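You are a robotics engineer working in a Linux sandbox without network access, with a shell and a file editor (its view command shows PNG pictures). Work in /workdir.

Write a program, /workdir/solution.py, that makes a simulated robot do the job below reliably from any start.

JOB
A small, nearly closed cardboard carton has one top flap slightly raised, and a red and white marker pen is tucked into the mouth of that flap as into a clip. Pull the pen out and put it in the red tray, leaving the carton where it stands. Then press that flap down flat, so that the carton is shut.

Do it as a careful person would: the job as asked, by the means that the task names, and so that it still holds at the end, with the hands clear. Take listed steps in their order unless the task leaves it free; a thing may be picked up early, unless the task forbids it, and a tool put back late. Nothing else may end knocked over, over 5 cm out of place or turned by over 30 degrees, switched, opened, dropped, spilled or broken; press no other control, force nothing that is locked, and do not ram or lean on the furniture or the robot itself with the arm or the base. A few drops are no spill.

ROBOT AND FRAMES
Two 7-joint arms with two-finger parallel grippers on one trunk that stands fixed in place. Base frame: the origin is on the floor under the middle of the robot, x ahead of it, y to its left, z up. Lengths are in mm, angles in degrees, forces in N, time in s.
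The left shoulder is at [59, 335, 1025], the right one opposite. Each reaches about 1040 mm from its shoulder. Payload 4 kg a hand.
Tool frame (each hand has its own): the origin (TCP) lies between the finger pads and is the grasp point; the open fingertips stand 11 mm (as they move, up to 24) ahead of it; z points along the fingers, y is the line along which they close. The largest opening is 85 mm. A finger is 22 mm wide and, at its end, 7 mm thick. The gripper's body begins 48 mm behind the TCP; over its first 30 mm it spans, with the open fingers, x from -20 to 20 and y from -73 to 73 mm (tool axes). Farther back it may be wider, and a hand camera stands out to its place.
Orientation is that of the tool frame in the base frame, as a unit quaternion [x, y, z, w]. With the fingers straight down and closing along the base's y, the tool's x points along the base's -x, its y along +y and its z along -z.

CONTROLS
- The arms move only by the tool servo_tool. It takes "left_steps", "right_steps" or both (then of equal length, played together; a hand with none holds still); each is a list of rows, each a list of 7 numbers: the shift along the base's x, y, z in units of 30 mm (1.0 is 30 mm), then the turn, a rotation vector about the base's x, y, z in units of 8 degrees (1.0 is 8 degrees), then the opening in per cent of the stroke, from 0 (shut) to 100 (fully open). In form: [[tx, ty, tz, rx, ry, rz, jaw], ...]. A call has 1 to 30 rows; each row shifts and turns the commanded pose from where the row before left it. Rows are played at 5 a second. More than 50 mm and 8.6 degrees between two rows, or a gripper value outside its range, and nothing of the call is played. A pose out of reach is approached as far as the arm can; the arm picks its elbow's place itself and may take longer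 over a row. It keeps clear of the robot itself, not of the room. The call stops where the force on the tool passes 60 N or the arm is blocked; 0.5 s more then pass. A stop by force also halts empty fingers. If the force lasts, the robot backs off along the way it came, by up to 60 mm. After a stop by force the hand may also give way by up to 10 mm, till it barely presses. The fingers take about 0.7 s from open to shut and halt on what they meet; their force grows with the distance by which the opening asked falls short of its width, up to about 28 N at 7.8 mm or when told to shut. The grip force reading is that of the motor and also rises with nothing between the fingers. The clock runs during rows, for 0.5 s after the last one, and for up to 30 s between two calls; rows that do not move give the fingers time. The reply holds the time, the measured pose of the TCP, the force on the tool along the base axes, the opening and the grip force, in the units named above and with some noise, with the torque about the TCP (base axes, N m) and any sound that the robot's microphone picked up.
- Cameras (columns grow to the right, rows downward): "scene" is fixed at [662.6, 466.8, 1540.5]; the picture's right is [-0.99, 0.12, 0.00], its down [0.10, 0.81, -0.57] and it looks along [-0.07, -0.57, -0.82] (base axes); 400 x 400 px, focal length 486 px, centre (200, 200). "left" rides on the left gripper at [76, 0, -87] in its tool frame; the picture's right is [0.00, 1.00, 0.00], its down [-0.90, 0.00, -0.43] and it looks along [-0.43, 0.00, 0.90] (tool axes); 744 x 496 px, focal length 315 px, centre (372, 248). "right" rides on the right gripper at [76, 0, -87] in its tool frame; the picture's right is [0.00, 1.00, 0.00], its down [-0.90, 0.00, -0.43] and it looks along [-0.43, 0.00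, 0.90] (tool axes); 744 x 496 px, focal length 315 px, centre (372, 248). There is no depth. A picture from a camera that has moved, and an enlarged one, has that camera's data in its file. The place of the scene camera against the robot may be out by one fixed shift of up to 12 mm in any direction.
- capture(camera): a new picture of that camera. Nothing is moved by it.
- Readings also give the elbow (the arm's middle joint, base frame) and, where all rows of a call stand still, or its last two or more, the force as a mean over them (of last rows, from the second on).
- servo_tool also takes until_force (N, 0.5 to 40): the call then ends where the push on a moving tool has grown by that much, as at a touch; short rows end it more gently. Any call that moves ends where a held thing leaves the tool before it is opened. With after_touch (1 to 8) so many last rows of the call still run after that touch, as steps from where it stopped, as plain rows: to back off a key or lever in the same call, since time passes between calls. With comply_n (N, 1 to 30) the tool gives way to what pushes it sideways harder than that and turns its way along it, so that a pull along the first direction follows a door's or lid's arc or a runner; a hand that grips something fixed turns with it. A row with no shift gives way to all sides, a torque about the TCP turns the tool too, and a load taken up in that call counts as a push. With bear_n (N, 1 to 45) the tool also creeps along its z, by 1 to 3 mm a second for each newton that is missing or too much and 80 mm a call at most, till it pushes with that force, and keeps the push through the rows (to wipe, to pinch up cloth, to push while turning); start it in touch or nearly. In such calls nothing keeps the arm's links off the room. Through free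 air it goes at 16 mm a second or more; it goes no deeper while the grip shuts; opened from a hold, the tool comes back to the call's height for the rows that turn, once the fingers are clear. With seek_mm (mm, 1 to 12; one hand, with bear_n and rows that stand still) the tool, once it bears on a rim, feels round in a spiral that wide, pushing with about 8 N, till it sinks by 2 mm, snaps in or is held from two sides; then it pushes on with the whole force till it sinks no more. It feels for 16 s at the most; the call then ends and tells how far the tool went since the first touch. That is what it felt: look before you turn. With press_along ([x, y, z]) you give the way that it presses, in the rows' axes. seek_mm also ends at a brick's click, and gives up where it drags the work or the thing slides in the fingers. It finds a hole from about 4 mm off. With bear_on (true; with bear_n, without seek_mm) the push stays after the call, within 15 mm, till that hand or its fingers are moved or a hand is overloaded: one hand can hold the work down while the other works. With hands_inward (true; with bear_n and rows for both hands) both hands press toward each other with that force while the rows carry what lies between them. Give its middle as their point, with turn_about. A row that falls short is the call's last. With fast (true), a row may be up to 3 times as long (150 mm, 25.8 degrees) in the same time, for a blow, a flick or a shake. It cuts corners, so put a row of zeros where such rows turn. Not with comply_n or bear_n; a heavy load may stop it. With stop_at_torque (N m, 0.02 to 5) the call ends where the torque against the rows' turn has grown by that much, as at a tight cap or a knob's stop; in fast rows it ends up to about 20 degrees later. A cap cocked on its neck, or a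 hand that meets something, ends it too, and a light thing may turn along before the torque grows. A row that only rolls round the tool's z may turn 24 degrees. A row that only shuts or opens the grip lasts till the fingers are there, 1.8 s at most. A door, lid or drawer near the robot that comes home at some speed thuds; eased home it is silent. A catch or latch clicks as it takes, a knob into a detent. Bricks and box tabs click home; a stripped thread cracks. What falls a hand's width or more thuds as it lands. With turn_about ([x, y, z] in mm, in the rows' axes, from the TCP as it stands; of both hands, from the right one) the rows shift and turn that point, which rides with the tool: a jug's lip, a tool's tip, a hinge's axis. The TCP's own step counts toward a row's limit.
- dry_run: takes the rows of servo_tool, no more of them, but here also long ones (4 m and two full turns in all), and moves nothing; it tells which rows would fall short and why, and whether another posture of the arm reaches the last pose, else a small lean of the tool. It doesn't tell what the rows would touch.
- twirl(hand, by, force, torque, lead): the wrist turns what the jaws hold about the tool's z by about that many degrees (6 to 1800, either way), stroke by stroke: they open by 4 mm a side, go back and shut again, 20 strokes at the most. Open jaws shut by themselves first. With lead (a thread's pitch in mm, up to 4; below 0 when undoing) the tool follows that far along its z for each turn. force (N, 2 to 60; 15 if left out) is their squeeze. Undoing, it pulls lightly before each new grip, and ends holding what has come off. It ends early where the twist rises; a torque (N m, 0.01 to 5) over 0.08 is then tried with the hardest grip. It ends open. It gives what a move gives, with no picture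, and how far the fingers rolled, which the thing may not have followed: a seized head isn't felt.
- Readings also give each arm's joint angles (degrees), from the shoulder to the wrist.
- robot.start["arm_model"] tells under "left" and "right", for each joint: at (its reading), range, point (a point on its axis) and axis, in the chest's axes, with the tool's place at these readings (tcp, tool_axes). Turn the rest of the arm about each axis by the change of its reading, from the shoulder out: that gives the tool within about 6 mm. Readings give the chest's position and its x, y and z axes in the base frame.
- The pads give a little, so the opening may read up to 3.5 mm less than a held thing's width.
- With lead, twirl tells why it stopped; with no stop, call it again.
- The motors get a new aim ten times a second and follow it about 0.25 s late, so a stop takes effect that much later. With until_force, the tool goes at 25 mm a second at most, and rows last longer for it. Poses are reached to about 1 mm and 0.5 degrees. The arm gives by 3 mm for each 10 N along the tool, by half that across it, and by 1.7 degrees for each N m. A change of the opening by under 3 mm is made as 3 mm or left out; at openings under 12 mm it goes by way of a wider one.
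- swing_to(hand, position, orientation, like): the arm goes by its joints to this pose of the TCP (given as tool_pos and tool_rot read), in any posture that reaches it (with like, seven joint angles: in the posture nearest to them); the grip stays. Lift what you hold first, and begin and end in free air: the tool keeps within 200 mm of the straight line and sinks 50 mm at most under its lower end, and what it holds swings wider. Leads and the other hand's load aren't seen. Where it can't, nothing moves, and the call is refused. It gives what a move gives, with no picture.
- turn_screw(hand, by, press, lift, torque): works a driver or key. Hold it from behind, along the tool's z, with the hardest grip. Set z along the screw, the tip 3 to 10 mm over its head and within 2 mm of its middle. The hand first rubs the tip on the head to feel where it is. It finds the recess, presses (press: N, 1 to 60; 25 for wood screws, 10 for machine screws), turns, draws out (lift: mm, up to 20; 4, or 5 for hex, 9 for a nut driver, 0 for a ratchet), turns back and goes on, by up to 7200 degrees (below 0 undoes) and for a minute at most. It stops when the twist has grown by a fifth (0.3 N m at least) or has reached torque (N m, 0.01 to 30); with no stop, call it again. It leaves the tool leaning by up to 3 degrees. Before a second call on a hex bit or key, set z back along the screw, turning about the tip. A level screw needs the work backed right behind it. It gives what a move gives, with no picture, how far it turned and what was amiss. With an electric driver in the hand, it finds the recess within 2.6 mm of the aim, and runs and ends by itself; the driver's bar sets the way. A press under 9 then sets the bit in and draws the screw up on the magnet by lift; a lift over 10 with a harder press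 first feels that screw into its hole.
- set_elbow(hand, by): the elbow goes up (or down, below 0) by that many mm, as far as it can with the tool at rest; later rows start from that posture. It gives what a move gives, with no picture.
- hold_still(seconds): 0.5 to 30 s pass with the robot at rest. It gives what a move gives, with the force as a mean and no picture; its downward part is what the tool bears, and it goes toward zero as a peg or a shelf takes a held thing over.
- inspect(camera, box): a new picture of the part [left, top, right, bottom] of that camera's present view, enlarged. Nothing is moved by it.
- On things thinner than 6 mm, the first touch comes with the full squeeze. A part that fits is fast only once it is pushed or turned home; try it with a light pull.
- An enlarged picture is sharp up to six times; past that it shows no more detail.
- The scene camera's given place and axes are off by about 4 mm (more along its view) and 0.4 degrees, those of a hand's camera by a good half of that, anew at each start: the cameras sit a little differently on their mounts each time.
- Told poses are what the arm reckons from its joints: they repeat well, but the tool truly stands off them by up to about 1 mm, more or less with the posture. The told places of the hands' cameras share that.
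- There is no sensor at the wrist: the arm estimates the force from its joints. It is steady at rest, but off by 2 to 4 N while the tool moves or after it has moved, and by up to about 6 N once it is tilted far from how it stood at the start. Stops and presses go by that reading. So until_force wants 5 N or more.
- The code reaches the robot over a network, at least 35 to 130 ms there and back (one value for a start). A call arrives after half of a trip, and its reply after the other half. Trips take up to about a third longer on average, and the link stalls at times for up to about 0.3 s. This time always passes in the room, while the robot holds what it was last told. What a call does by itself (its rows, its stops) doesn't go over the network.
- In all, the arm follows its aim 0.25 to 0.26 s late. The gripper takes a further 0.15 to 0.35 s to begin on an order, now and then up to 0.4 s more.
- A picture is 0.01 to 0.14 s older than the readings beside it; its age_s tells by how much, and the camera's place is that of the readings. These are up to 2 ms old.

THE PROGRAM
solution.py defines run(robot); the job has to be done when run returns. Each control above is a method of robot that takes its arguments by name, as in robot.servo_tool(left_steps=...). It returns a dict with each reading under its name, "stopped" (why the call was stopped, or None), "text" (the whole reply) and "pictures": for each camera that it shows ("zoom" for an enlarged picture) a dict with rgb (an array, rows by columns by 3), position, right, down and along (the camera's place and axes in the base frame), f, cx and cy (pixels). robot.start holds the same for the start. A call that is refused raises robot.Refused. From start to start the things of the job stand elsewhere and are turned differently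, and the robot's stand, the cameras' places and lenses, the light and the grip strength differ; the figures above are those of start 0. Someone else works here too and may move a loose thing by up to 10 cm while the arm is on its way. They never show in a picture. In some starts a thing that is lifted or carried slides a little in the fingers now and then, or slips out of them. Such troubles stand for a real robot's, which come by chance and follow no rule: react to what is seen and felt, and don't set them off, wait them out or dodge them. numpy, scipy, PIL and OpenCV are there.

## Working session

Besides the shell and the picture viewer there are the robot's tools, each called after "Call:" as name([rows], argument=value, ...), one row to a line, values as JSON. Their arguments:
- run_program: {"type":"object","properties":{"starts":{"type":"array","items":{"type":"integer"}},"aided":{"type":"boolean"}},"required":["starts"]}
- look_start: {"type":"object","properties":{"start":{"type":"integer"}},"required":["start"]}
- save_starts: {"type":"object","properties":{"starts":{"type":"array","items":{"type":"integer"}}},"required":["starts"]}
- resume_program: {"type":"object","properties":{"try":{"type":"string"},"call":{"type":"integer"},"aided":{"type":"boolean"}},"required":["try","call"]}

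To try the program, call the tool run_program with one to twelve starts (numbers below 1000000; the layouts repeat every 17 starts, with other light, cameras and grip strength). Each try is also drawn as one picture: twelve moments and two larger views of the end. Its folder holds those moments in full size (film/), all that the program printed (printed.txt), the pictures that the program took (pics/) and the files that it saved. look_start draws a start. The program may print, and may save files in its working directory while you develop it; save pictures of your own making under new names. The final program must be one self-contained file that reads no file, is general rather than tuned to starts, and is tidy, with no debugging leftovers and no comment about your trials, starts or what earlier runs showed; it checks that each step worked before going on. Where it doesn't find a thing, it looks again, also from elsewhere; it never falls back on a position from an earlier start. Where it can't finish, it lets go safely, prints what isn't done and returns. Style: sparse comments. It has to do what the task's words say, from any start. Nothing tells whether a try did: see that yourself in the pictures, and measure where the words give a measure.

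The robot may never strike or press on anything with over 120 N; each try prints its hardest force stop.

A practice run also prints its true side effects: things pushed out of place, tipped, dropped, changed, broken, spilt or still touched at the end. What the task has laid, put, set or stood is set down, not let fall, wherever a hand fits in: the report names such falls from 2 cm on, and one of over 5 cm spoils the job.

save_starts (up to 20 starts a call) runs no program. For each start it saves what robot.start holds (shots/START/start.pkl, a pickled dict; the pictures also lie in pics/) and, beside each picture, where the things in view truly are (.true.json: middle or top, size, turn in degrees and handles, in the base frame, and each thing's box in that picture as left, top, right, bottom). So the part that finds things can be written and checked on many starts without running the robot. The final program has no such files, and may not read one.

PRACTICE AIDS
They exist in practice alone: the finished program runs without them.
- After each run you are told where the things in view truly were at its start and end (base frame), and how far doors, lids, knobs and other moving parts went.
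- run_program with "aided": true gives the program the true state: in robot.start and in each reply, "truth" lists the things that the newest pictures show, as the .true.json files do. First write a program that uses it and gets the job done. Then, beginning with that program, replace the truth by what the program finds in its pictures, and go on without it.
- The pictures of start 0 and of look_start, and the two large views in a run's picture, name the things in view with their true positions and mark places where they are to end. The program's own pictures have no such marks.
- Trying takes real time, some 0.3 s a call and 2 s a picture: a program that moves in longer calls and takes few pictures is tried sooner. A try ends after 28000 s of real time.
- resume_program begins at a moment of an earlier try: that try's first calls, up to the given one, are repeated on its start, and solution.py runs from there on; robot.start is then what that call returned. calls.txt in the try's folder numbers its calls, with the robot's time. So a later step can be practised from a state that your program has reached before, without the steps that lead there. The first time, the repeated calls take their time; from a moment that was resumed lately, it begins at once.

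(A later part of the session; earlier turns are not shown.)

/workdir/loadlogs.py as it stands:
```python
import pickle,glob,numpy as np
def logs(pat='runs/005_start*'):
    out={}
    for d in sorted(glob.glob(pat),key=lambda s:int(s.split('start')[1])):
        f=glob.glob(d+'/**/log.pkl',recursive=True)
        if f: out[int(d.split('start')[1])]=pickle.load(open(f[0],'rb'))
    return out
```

View /workdir/m.png

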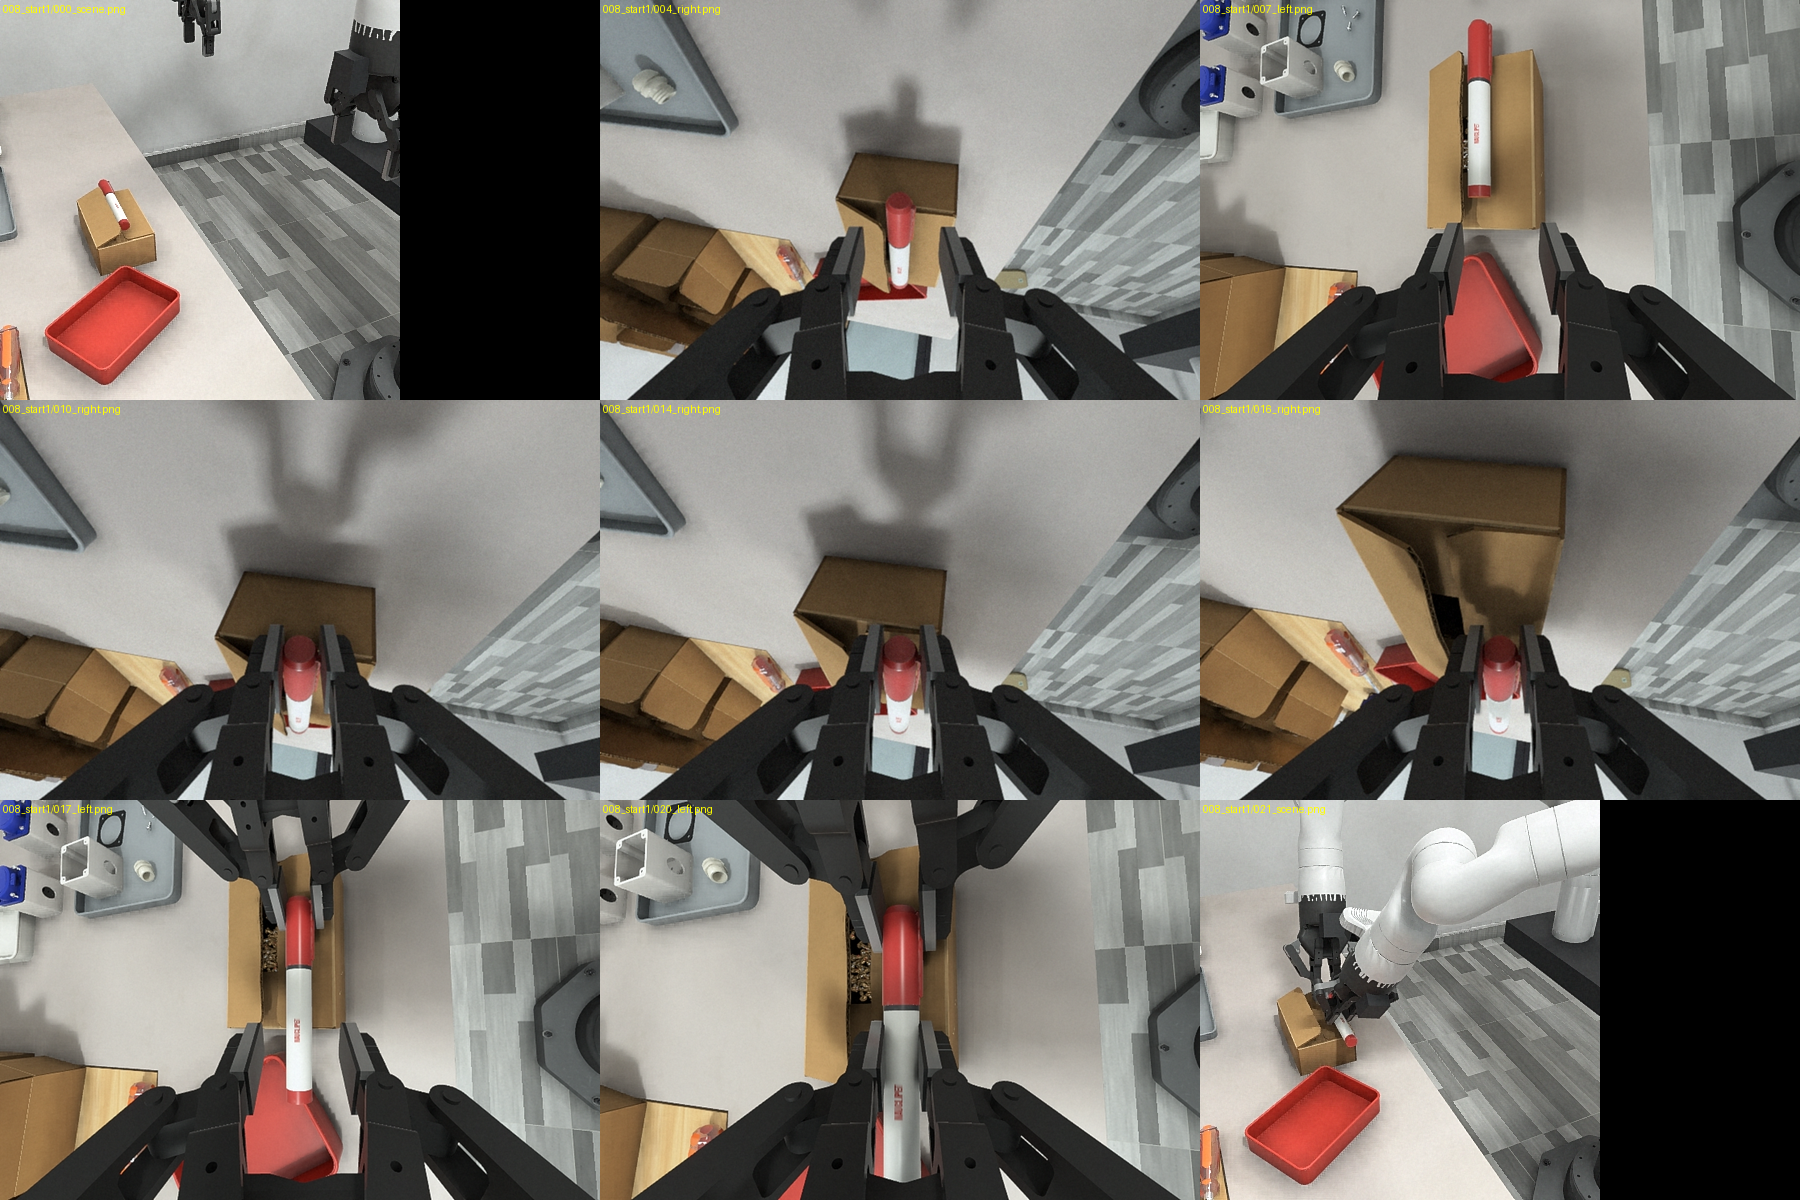

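```bash
cd /workdir && for s in 2 3 10; do echo == $s; cat runs/007_start$s/printed.txt | cut -c1-130; done; tail -n 32 runs/007_start2/solution.py; cat runs/008_start4/printed.txt | head -9
```

```text
== 2
grip 22.3 19.6 26.1 [-61.  -1.  16.] -90.0 0 [813.0, -143.0, 845.0] 18.0
pull 24.0 19.6 25.5 [-62.   0.  16.] -90.0 0 [791.0, -142.0, 845.0] 18.0
open 25.3 32.3 0.1 [-62.  -0.  16.] -91.0 0 [792.0, -142.0, 845.0] 18.0
up 26.2 32.3 0.1 [-62.   9.  53.] -91.0 0 [792.0, -142.0, 845.0] 18.0
regrip 30.3 16.7 25.9 [-2.  1. 21.] -90.0 0 [791.0, -142.0, 845.0] 18.0
lift 31.2 16.7 25.9 [-2.  1. 21.] -90.0 0 [790.0, -141.0, 856.0] 18.0
carry 32.5 16.7 25.5 [-1.  1. 22.] -90.0 0 [786.0, -162.0, 856.0] 18.0
carry 33.8 16.7 25.5 [-2.  1. 21.] -90.0 0 [781.0, -182.0, 857.0] 18.0
carry 35.0 16.7 25.9 [-2.  1. 21.] -90.0 0 [776.0, -202.0, 857.0] 18.0
carry 36.3 16.7 25.9 [-2.  1. 20.] -90.0 0 [770.0, -222.0, 857.0] 18.0
carry 37.6 16.7 25.7 [-1.  1. 20.] -90.0 1 [765.0, -243.0, 857.0] 18.0
carry 38.9 16.7 25.7 [-2.  1. 20.] -90.0 1 [760.0, -262.0, 857.0] 18.0
carry 40.3 16.7 25.9 [-2.  1. 20.] -90.0 1 [755.0, -282.0, 857.0] 18.0
carry 41.6 16.7 25.7 [-2.  1. 20.] -90.0 3 [750.0, -303.0, 857.0] 18.0
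== 3
grip 22.4 19.5 24.2 [-61.   0.  16.] -90.0 1 [712.0, -143.0, 845.0] 18.0
pull 24.1 19.5 23.6 [-62.   1.  15.] -90.0 1 [690.0, -142.0, 845.0] 18.0
open 25.4 32.5 0.0 [-61.   1.  15.] -90.0 0 [690.0, -142.0, 845.0] 18.0
up 26.4 32.5 0.1 [-61.  10.  54.] -90.0 0 [690.0, -142.0, 845.0] 18.0
regrip 30.6 16.9 24.4 [-2.  1. 20.] -90.0 6 [688.0, -142.0, 846.0] 18.0
lift 31.5 16.9 24.1 [-2.  1. 19.] -90.0 6 [688.0, -142.0, 858.0] 18.0
carry 32.9 16.9 23.7 [-2.  1. 20.] -90.0 6 [683.0, -162.0, 858.0] 18.0
carry 34.2 16.9 23.8 [-2.  1. 20.] -90.0 6 [677.0, -182.0, 858.0] 18.0
carry 35.5 16.9 24.1 [-2.  0. 20.] -90.0 6 [673.0, -202.0, 858.0] 18.0
carry 36.9 16.9 23.4 [-1.  2. 19.] -90.0 6 [667.0, -223.0, 858.0] 18.0
carry 38.2 16.9 24.7 [-2.  2. 20.] -90.0 6 [662.0, -243.0, 858.0] 18.0
carry 39.6 16.9 23.9 [-2.  1. 19.] -90.0 6 [657.0, -262.0, 858.0] 18.0
carry 40.9 16.9 24.0 [-2.  1. 20.] -90.0 6 [652.0, -283.0, 858.0] 18.0
carry 42.3 16.9 23.8 [-2.  1. 20.] -90.0 6 [647.0, -303.0, 858.0] 18.0
== 10
grip 22.4 19.6 34.3 [-61.   1.  15.] -89.0 0 [813.0, -143.0, 845.0] 18.0
pull 24.1 19.6 33.1 [-61.   1.  16.] -89.0 0 [792.0, -142.0, 845.0] 18.0
open 25.4 32.0 0.1 [-61.   0.  16.] -90.0 0 [793.0, -142.0, 845.0] 18.0
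up 26.2 32.0 0.1 [-61.   9.  53.] -90.0 0 [793.0, -142.0, 845.0] 18.0
regrip 30.5 16.8 33.7 [-1.  1. 20.] -90.0 0 [793.0, -142.0, 845.0] 18.0
lift 31.4 16.8 33.7 [-1.  1. 20.] -90.0 0 [792.0, -143.0, 857.0] 18.0
carry 32.6 16.8 33.7 [-2.  1. 20.] -90.0 0 [788.0, -162.0, 858.0] 18.0
carry 33.9 16.8 15.6 [-1.  1. 20.] -90.0 3 [783.0, -182.0, 858.0] 18.0
carry 35.2 16.8 34.1 [-1.  1. 20.] -90.0 3 [778.0, -203.0, 858.0] 18.0
carry 36.5 16.8 33.4 [-1.  1. 19.] -90.0 3 [773.0, -223.0, 858.0] 18.0
carry 37.7 16.8 33.5 [-1.  1. 21.] -90.0 3 [768.0, -242.0, 857.0] 18.0
carry 39.0 15.2 33.7 [-1.  2. 26.] -90.0 6 [763.0, -263.0, 852.0] 18.0
carry 40.3 15.2 33.8 [-1.  1. 25.] -90.0 6 [759.0, -283.0, 852.0] 18.0
carry 41.5 15.2 34.0 [-1.  1. 25.] -90.0 6 [753.0, -303.0, 852.0] 18.0
        L = self.now
        if not ok: print(L["time"], h, ok, np.round(p,1), L[h+'_tool_pos'], L[h+'_joint angles'], L[h+'_ft_force'], L[h+'_grip_width'], L['stopped'], [l for l in L['text'].split('\n') if 'heard' in l or 'reach' in l or 'clear' in l])
        return ok
import pickle
def run(robot):
    A=Arms(robot); log=[]
    def snap(c,tag):
        r=robot.capture(camera=c)
        log.append(dict(tag=tag,cam=c,pic=r['pictures'][c],truth=r['truth'],pose={h:A.pose(h) for h in HANDS},w={h:A.now[h+'_grip_width'] for h in HANDS}))
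        return {t['name']:t for t in r['truth']}
    def state(tag):
        T=snap('right',tag); t=T.get('marker pen'); p,R=A.pose('right')
        print(tag,A.now['time'],A.now['right_grip_width'],A.now['right_finger_force'],*(t and ((R.T@(t['centre']-p)).round(0),t['yaw'],t['tilt'],t['centre'],t['size'][2]) or []))
        return t
    A.move('left',[430,380,1100])
    T={t['name']:t for t in robot.start['truth']}
    c=np.array(T['marker pen']['centre'])
    R=attitude(np.radians([0,-14,0]),-90)
    A.move('right',c+[0,-61,0]-R[:,2]*75,R,jaw=45)
    g=c+[0,-61,0]-R[:,2]*14
    A.move('right',g,step=15); A.move('right',g,jaw=0); state('grip')
    A.move('right',g+[-21,0,0],step=5); state('pull')
    A.move('right',g+[-21,0,0],jaw=38); state('open')
    A.move('right',g+[-21,0,40]); t=state('up'); c=np.array(t['centre'])
    R=attitude(np.radians([0,-12,0]),-90)
    g=c+[0,-2,0]-R[:,2]*19
    A.move('right',g-R[:,2]*35,R); A.move('right',g,step=6); A.move('right',g,jaw=0); state('regrip')
    A.move('right',g+[0,0,12],step=12); state('lift')
    for k in range(1,9):
        A.move('right',g+[-k*5,-20*k,12],step=10); t=state('carry')
        if A.now['right_grip_width']<5: break
    pickle.dump(log,open('log.pkl','wb'))
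pre 8.6 38.9 [-1.4, -0.7, -1.7] [-57.   2.  92.] -90.0 0 [813.0, -193.0, 845.0]
wait 11.9 38.3 [-2.1, -0.9, 1.0] [ 51. -15. 122.] -90.0 0 [813.0, -193.0, 845.0]
grip 14.9 20.0 [2.0, -0.2, -2.0] [-57.   1.  39.] -89.0 1 [814.0, -193.0, 846.0]
pull 17.3 20.0 [-0.9, -1.1, -6.7] [-57.   1.  39.] -89.0 1 [794.0, -193.0, 859.0]
over 19.0 17.7 [-0.2, -3.5, -4.7] [-38.  -1.  45.] -93.0 35 [798.0, -139.0, 846.0]
over 19.0 38.3 [-3.1, 0.4, 2.0] [ 7. -1. 90.] -93.0 35 [798.0, -139.0, 846.0]
both 22.0 16.8 [-0.3, 0.0, 1.9] [ 8.  2. 32.] -92.0 35 [797.0, -139.0, 846.0]
[-1.9, -3.0, -2.9]
Traceback (most recent call last):
```

```bash
cd /workdir && cat t_fing.py | head -60; python - <<'E'
from PIL import Image
a=Image.open('runs/008_start1/pics/007_left.png').crop((280,10,430,270)).resize((600,1040),Image.LANCZOS)
b=Image.open('runs/008_start1/pics/017_left.png').crop((290,100,450,400)).resize((555,1040),Image.LANCZOS)
c=Image.open('runs/008_start1/pics/004_right.png').crop((280,170,460,400)).resize((700,894),Image.LANCZOS)
M=Image.new('RGB',(1860,1040)); M.paste(a,(0,0)); M.paste(b,(600,0)); M.paste(c,(1158,0)); M.save('m.png')
E
```

```text
from loadlogs import *
import cv2
L=logs()
def proj(p,P):
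    d=np.array(P,float)-p['position']; z=d@p['along']
    return np.stack([p['cx']+p['f']*(d@p['right'])/z,p['cy']+p['f']*(d@p['down'])/z],-1)
out=[]
for k in (1,3,11,15):
    e=L[k][3]; p,R=e['pose']['right']; w=e['w']['right']
    im=cv2.resize(e['pic']['rgb'],None,fx=3,fy=3,interpolation=cv2.INTER_CUBIC)
    im=np.clip(255*(im/255.)**0.7,0,255).astype(np.uint8)
    for s in (-1,1):
        P=np.array([[11,s*(w/2+7),11],[11,s*w/2,11],[-11,s*w/2,11],[-11,s*w/2,-26.5],[11,s*w/2,-26.5],[11,s*w/2,11]])@R.T+p
        uv=proj(e['pic'],P)*3
        cv2.polylines(im,[uv.round().astype(np.int32)],False,(255,255,0),1)
    out.append(np.hstack([im[280*3:440*3,170*3:275*3],im[280*3:440*3,470*3:575*3]]))
    print(R.T@(e['pic']['position']-p), R.T@e['pic']['along'])
cv2.imwrite('m.png',np.vstack([np.hstack(out[:2]),np.hstack(out[2:])])[...,::-1])
```

View /workdir/m.png

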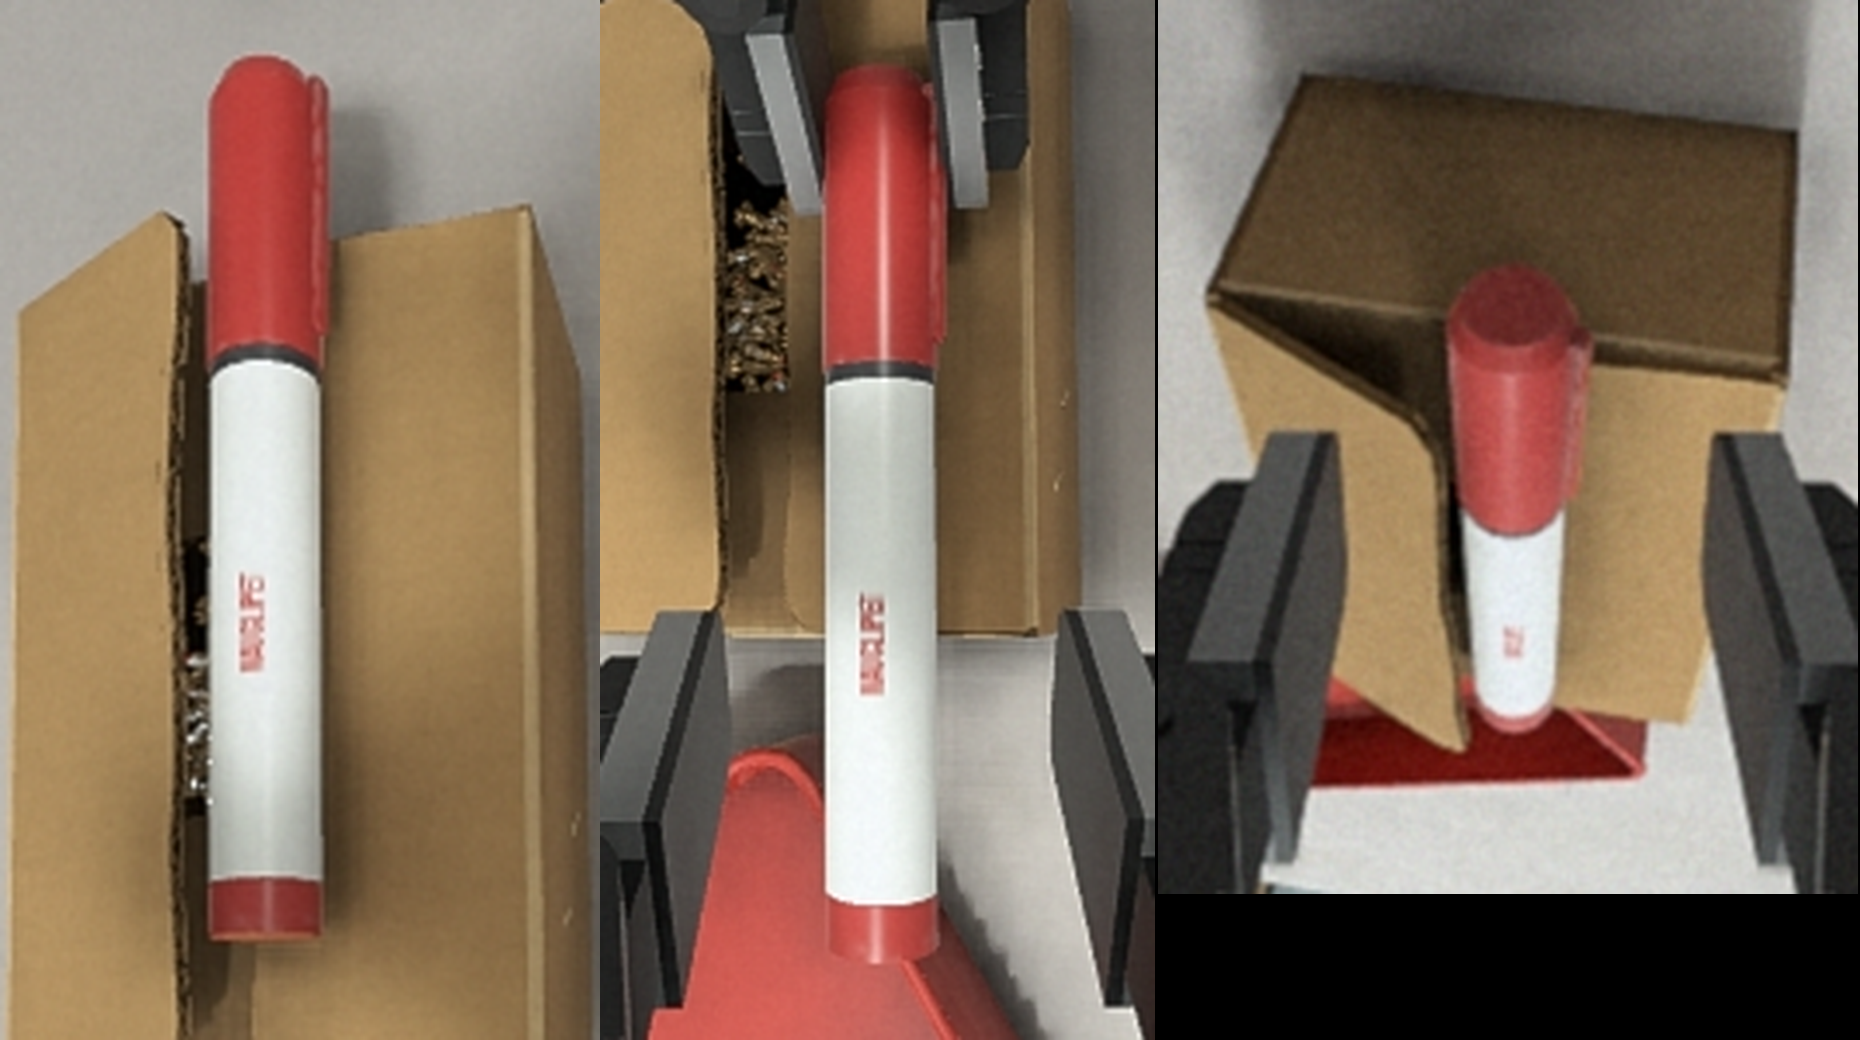

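```bash
cd /workdir && cat t_col.py | head -40; python - <<'E'
from loadlogs import *
L=logs()
e=L[1][0]
for t in e['truth']: print({k:v for k,v in t.items()})
print([ (x['tag'],x['cam'],x['w']) for x in L[1]])
print(e['pic'].keys())
for p in ('006','007'):
    M=logs('runs/%s_start*'%p); k=list(M)[0]; print([(x['tag'],x['cam']) for x in M[k]])
E
```

```text
from loadlogs import *
import cv2
L=logs()
def proj(p,P):
    d=np.array(P,float)-p['position']; z=d@p['along']
    return np.array([p['cx']+p['f']*(d@p['right'])/z,p['cy']+p['f']*(d@p['down'])/z])
def bal(rgb):
    im=cv2.GaussianBlur(rgb.astype(np.float32),(0,0),0.7)
    s=im[::4,::4].reshape(-1,3); mx=s.max(1); mn=s.min(1)
    ok=((mx-mn)<0.3*mx)&(mx>np.percentile(mx,45))
    w=np.median(s[ok],0)
    return im/w,w
for k,log in L.items():
    T={t['name']:t for e in log for t in e['truth']}
    c=np.array(T['marker pen']['centre']); t=np.array(T['red reject tray'].get('top') or T['red reject tray']['centre']); t[2]=783
    for e,pts in ((log[3],dict(cap=c+[0,-45,8],barrel=c+[0,-5,8],box=c+[-25,20,-10],flap=c+[30,20,0],table=c+[0,-150,-65])),(log[6],dict(tray=t)),(log[2],dict(cap=c+[0,-45,8],box=c+[-25,20,-10],tray=t))):
        im,w=bal(e['pic']['rgb']); s=f"{k} {e['cam']} {w.round()} "
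        for n,P in pts.items():
            u,v=proj(e['pic'],P).round().astype(int)
            try: r,g,b=im[v,u]
            except: continue
            S=r+g+b; s+=f"{n} {S/3:.2f} {(r-g)/S:.2f} {(g-b)/S:.2f} | "
        if e['tag']=='near': s+=f"finger {im[350,215].mean():.2f} {im[310,233].mean():.2f}"
        print(s)
{'name': 'marker pen', 'centre': [763.0, -143.0, 845.0], 'size': [135.0, 20.0, 18.0], 'yaw': -90.0, 'tilt': 0, 'foot_top_z': [836.0, 854.0]}
{'name': 'red reject tray', 'top': [821.0, 59.0, 783.0], 'size': [148.0, 98.0], 'yaw': -148.0}
{'name': 'screw carton back flap', 'centre': [794.0, -120.0, 845.0], 'handles': [[781.0, -120.0, 851.0]], 'moves': 'turns', 'axis': [0.0, 1.0, 0.0], 'pivot': [815.0, -120.0, 835.0], 'now': -65.0, 'shut_open': [-90.0, 0.0]}
{'name': 'screw carton right flap', 'centre': [770.0, -165.0, 832.0], 'handles': [[770.0, -151.0, 832.0]], 'moves': 'turns', 'axis': [1.0, 0.0, 0.0], 'pivot': [770.0, -188.0, 832.0], 'now': -90.0, 'shut_open': [-90.0, 13.0]}
{'name': 'screw carton front flap', 'centre': [748.0, -120.0, 835.0], 'handles': [[762.0, -120.0, 835.0]], 'moves': 'turns', 'axis': [0.0, -1.0, 0.0], 'pivot': [725.0, -120.0, 835.0], 'now': -90.0, 'shut_open': [-90.0, 5.0]}
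{'name': 'screw carton left flap', 'centre': [770.0, -75.0, 832.0], 'handles': [[770.0, -89.0, 832.0]], 'moves': 'turns', 'axis': [-1.0, 0.0, 0.0], 'pivot': [770.0, -52.0, 832.0], 'now': -90.0, 'shut_open': [-90.0, 0.0]}
{'name': 'screw carton', 'centre': [770.0, -120.0, 807.0], 'size': [139.0, 92.0, 55.0], 'yaw': -90.0, 'tilt': 0, 'foot_top_z': [780.0, 835.0]}
{'name': 'red reject tray', 'centre': [821.0, 59.0, 795.0], 'size': [160.0, 110.0, 30.0], 'yaw': -148.0, 'tilt': 0, 'foot_top_z': [780.0, 810.0]}
{'name': 'cable gland', 'centre': [966.0, -242.0, 792.0], 'size': [18.0, 21.0, 20.0], 'yaw': 125.0, 'tilt': 91, 'foot_top_z': [783.0, 802.0]}
{'name': 'lidded socket', 'centre': [999.0, 279.0, 805.0], 'size': [50.0, 52.0, 37.0], 'yaw': -105.0, 'tilt': 90, 'foot_top_z': [780.0, 830.0]}
{'name': 'socket lid', 'centre': [1001.0, 262.0, 805.0], 'handles': [[1024.0, 263.0, 805.0]], 'moves': 'turns', 'axis': [0.0, 0.0, -1.0], 'pivot': [976.0, 263.0, 805.0], 'now': -0.0, 'shut_open': [0.0, 115.0]}
{'name': 'gasket', 'centre': [1000.0, 274.0, 805.0], 'size': [50.0, 50.0, 1.0], 'yaw': -99.0, 'tilt': 90, 'foot_top_z': [780.0, 830.0]}
{'name': 'socket with one screw standing', 'centre': [1000.0, 295.0, 805.0], 'size': [50.0, 50.0, 42.0], 'yaw': -100.0, 'tilt': 90, 'foot_top_z': [780.0, 830.0]}
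{'name': 'cross-head screwdriver', 'centre': [970.0, 134.0, 792.0], 'size': [23.0, 27.0, 240.0], 'yaw': -96.0, 'tilt': 90, 'foot_top_z': [780.0, 803.0], 'handles': [[962.0, 57.0, 792.0]]}
{'name': 'grey parts tray', 'centre': [1005.0, -320.0, 787.0], 'size': [240.0, 170.0, 14.0], 'yaw': -90.0, 'tilt': 0, 'foot_top_z': [780.0, 794.0]}
{'name': 'gasket', 'centre': [1042.0, -320.0, 784.0], 'size': [50.0, 50.0, 1.0], 'yaw': -96.0, 'tilt': 0, 'foot_top_z': [783.0, 784.0]}
[('survey', 'left', {'left': 85.3, 'right': 85.3}), ('survey', 'right', {'left': 85.3, 'right': 85.3}), ('survey', 'scene', {'left': 85.3, 'right': 85.3}), ('near', 'right', {'left': 85.3, 'right': 85.3}), ('pre', 'right', {'left': 85.3, 'right': 85.3}), ('pre2', 'right', {'left': 85.3, 'right': 85.3}), ('tray', 'left', {'left': 85.3, 'right': 85.3})]
dict_keys(['position', 'right', 'down', 'along', 'f', 'cx', 'cy', 'age_s', 'rgb'])
[('pre', 'right'), ('grip', 'right'), ('pull', 'right'), ('lift', 'right'), ('carry1', 'right'), ('carry2', 'right'), ('low', 'right')]
[('grip', 'right'), ('pull', 'right'), ('open', 'right'), ('up', 'right'), ('regrip', 'right'), ('lift', 'right'), ('carry', 'right'), ('carry', 'right'), ('carry', 'right'), ('carry', 'right'), ('carry', 'right'), ('carry', 'right'), ('carry', 'right'), ('carry', 'right')]
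```

```bash
cd /workdir && cat > p1_head.py <<'E'
"""Pull the marker pen out of the carton's flap, set it in the red tray, press the flap shut."""
import itertools

import cv2
import numpy as np
from scipy.optimize import least_squares
from scipy.spatial.transform import Rotation as Rot

# Lengths are in mm, angles in degrees. A thing's pose is [x, y, z, heading, pitch]:
# the pen's middle with x from cap to tail, or the middle of the tray's or the carton's foot,
# with x along the long side and, on the carton, y toward the raised flap's hinge.
PEN_HALF, PEN_RADIUS = 67.5, 8.5
TRAY = np.array([80.0, 55.0, 30.0])
TRAY_WALL, TRAY_CORNER = 3.0, 12.0
CARTON = np.array([69.5, 46.0, 56.0])
FLAP_WIDTH, FLAP_RISE = 45.0, 25.0
TABLE_GUESS = 780.0

HANDS = ("left", "right")
UP = np.array([0.0, 0.0, 1.0])


def unit(v):
    return v / np.linalg.norm(v, axis=-1, keepdims=True)


def wrap(angle):
    return (angle + 180.0) % 360.0 - 180.0


def grid(*axes):
    return np.array(list(itertools.product(*axes)), float)


def axes_of(pose):
    return Rot.from_euler("ZY", pose[..., 3:5], degrees=True).as_matrix()


def to_base(pose, points):
    return pose[..., None, :3] + points @ np.swapaxes(axes_of(pose), -1, -2)


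def to_local(pose, points):
    return (points - pose[:3]) @ axes_of(pose)


def tip_reach(width):
    return 24.0 - 13.0 * ((width - 10.0) / 75.0) ** 2


def finger_sections(width):
    """Corners of cross-sections through each finger, from its tip back to the palm (tool axes)."""
    tip, w = tip_reach(width), width / 2
    rows = [(tip, 11, w, w + 7.5), (tip - 5, 11, w, w + 9), (tip - 10, 11, w, w + 12),
            (tip - 17, 11, w, w + 13), (tip - 24, 11, w, w + 14), (tip - 31, 12, w, w + 15),
            (tip - 38, 19, w, w + 19), (tip - 46, 19, w - 1, w + 25),
            (-48, 20, 0.6 * w, 48 + 0.6 * w), (-60, 24, 0, 55 + 0.45 * w), (-78, 35, 0, 73)]
    return np.array([[[(a * x, side * y, z) for a in (-1, 1) for y in (inner, outer)]
                      for z, x, inner, outer in rows] for side in (-1, 1)], float)


E
cat > p2_vision.py <<'E'
class View:
    """One picture, its camera, and maps of how red, white, brown and dark each pixel is."""

    def __init__(self, picture, eye_shift=0.0):
        self.eye = np.array(picture["position"], float) + eye_shift
        self.axes = np.array([picture["right"], picture["down"], picture["along"]], float)
        self.f, self.centre = picture["f"], np.array([picture["cx"], picture["cy"]], float) - 0.5
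        rgb = cv2.GaussianBlur(np.asarray(picture["rgb"], np.float32), (0, 0), 0.8)
        some = rgb[::4, ::4].reshape(-1, 3)
        top = some.max(1)
        grey = (np.ptp(some, axis=1) < 0.3 * top) & (top > np.percentile(top, 45))
        r, g, b = cv2.split(rgb / np.median(some[grey] if grey.any() else some, axis=0))
        total = r + g + b + 0.05
        rg, gb = (r - g) / total, (g - b) / total
        ramp = lambda v, low, high: np.clip((v - low) / (high - low), 0, 1)
        self.maps = {
            "red": ramp(rg - np.maximum(gb, 0), 0.03, 0.2),
            "brown": ramp(gb, 0.02, 0.08) * ramp(rg - gb, 0.16, 0.06),
            "white": ramp(b, 0.3, 0.65) * ramp(np.abs(r - b) / total, 0.12, 0.06),
            "dark": ramp(total / 3, 0.65, 0.25),
        }
        self.hidden = np.zeros(r.shape, np.uint8)
        self.hidden[[0, -1]] = self.hidden[:, [0, -1]] = 1

    def depth(self, points):
        return (points - self.eye) @ self.axes[2]

    def project(self, points):
        c = (points - self.eye) @ self.axes.T
        return self.centre + self.f * c[..., :2] / np.maximum(c[..., 2:], 1.0)

    def hide_gripper(self, p, R, width):
        for finger in finger_sections(width) @ R.T + p:
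            for part in np.concatenate([finger[:-1], finger[1:]], axis=1):
                if self.depth(part).min() > 5:
                    hull = cv2.convexHull(self.project(part).round().astype(np.int32))
                    cv2.fillConvexPoly(self.hidden, hull, 1)
                    cv2.polylines(self.hidden, [hull], True, 1, 3)

    def sample(self, colour, pixels):
        """Map values at the nearest pixels; NaN where the view is blocked."""
        u, v = np.moveaxis(np.clip(pixels + 0.5, 0, np.array(self.hidden.shape[::-1]) - 1).astype(int), -1, 0)
        return np.where(self.hidden[v, u], np.nan, self.maps[colour][v, u])

    def edge_offsets(self, colours, pixels, normals, span):
        """Pixels to go along each normal to where its colour ends; NaN where it doesn't clearly."""
        steps = np.arange(-np.ceil(span) - 3, np.ceil(span) + 3.1, 0.5)
        lines = (pixels[:, None] + steps[:, None] * normals[:, None]).astype(np.float32)
        values = np.zeros(lines.shape[:2])
        for colour in set(colours):
            rows = np.array(colours) == colour
            values[rows] = cv2.remap(self.maps[colour], lines[rows], None, cv2.INTER_LINEAR)
        values += 0 * self.sample("red", lines)
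        total = np.lib.stride_tricks.sliding_window_view(values, 6, axis=1).mean(-1)
        drop = np.nan_to_num(total[:, :-7] - total[:, 7:], nan=-1.0)
        offsets = steps[6:-6]
        best = (drop - 0.25 * np.abs(offsets) / offsets[-1]).argmax(1)
        peak = drop.max(1)
        weight = np.clip(drop - 0.7 * drop[np.arange(len(best)), best, None], 0, None)
        weight *= np.abs(offsets - offsets[best, None]) <= 2
        found = (weight @ offsets) / (weight.sum(1) + 1e-9)
        return np.where(peak > 0.4, found, np.nan)


def hull_edges(view, pose, corners, colour, count=72):
    """Points along a convex thing's silhouette, with their outward normals in the picture."""
    pixels = view.project(to_base(pose, corners))
    order = cv2.convexHull(pixels.astype(np.float32), returnPoints=False)[:, 0]
    a, b = order, np.roll(order, -1)
    sides = pixels[b] - pixels[a]
    ends = np.cumsum(np.linalg.norm(sides, axis=1))
    at = (np.arange(count) + 0.5) / count * ends[-1]
    i = np.searchsorted(ends, at)
    left = ((ends[i] - at) / np.linalg.norm(sides[i], axis=1))[:, None]
    return corners[a[i]] * left + corners[b[i]] * (1 - left), unit(sides[i, ::-1] * [1, -1]), [colour] * count


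def tray_edges(view, pose):
    turn = np.radians(np.arange(16) * 22.5 + 11.25)
    ring = np.c_[np.cos(turn), np.sin(turn)]
    ring = np.sign(ring) * (TRAY[:2] - TRAY_CORNER) + ring * TRAY_CORNER
    return hull_edges(view, pose, np.vstack([np.c_[ring, np.full(16, z)] for z in (0, TRAY[2])]), "red")


def carton_edges(view, pose, rise=FLAP_RISE):
    box = grid((-1, 1), (-1, 1), (0, 1)) * CARTON
    lip = flap_point(FLAP_WIDTH - 3, rise) + np.outer((-1, 1), [CARTON[0] - 2, 0, 0])
    return hull_edges(view, pose, np.vstack([box, lip]), "brown")


def flap_point(from_hinge, rise):
    rise = np.radians(rise)
    return np.array([0, CARTON[1] - from_hinge * np.cos(rise), CARTON[2] + from_hinge * np.sin(rise)])


def pen_edges(view, pose):
    eye = to_local(pose, view.eye)
    x = np.array([1.0, 0, 0])
    front = unit(eye * [0, 1, 1])
    side = np.cross(x, front)
    marks = [(t * x + s * r * side, s * side, colour) for s in (-1, 1)
             for ts, r, colour in (((-58, -48, -38, -28), 9.0, "red"), (range(-14, 56, 7), 8.3, "white"), ((63,), 8.5, "red"))
             for t in ts]
    for angle in np.radians([-30, -15, 0, 15, 30]):
        out = np.cos(angle) * front + np.sin(angle) * side
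        for t, way, colour in ((-21.5, 1, "red"), (-19, -1, "white"), (58.5, 1, "white"), (58.5, -1, "red")):
            marks.append((t * x + PEN_RADIUS * out, way * x, colour))
        for way, r in ((-1, 6.0), (1, 8.3)):
            facing = np.clip((way * eye[0] - PEN_HALF) / 10, -1, 1)
            marks.append((way * PEN_HALF * x + r * (out - (1 + facing) * (out @ front) * front), way * x, "red"))
    points, outward, colours = zip(*marks)
    points, outward = np.array(points), np.array(outward)
    here = view.project(to_base(pose, points))
    along = unit(view.project(to_base(pose, points + x)) - here)
    across = along[:, ::-1] * [1, -1]
    normals = np.where(np.abs(outward[:, :1]) > 0.5, along, across)
    sign = np.sign(((view.project(to_base(pose, points + outward)) - here) * normals).sum(1))
    return points, normals * sign[:, None], colours


def fit(views, edges, pose, slack, spans=(8, 6, 4, 2.5, 2)):
    """Pull a thing's outline onto the edges seen. Slack is how far each part of the pose may be off.

    Returns the pose and the share of the whole outline that lies on an edge in the best view.
    """
    guess, pose, slack = pose, pose.copy(), np.array(slack, float)
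    for span in spans:
        matches = []
        for view in views:
            points, normals, colours = edges(view, pose)
            pixels = view.project(to_base(pose, points))
            scale = view.f / max(view.depth(pose[:3]), 40.0)
            offsets = view.edge_offsets(colours, pixels, normals, max(span * scale, 2.0))
            ok = np.isfinite(offsets)
            matches.append((view, points[ok], normals[ok], pixels[ok] + offsets[ok, None] * normals[ok],
                            1 + 0.3 * scale, len(ok)))

        def misses(q):
            return [((view.project(to_base(q, points)) - seen) * normals).sum(1) / noise
                    for view, points, normals, seen, noise, _ in matches]

        pose = least_squares(lambda q: np.concatenate([*misses(q), (q - guess) / slack]), pose,
                             loss="cauchy", f_scale=span / 2, max_nfev=8).x
    return pose, max((np.abs(m) < 1.3).sum() / match[-1] for m, match in zip(misses(pose), matches))


E
cat > t_mask.py <<'E'
from loadlogs import *
exec(open('p1_head.py').read()+open('p2_vision.py').read())
L=logs(); M=logs('runs/007_start*')
ims=[]
for e in (L[1][3],L[9][6],M[2][3],M[2][6],L[15][5],L[11][0]):
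    V=View(e['pic']); h=e['cam']; V.hide_gripper(*e['pose'][h],e['w'][h])
    im=e['pic']['rgb'].copy(); c,_=cv2.findContours(V.hidden,cv2.RETR_LIST,cv2.CHAIN_APPROX_NONE); cv2.drawContours(im,c,-1,(255,255,0),1)
    m=(np.dstack([V.maps['red'],V.maps['brown'],V.maps['white']])*255).astype(np.uint8)
    ims.append(cv2.resize(np.hstack([im,m]),None,fx=.66,fy=.66,interpolation=cv2.INTER_AREA))
cv2.imwrite('m.png',np.vstack([np.hstack(ims[i:i+2]) for i in (0,2,4)])[...,::-1])
E
python t_mask.py
```

```text
(no output)
```

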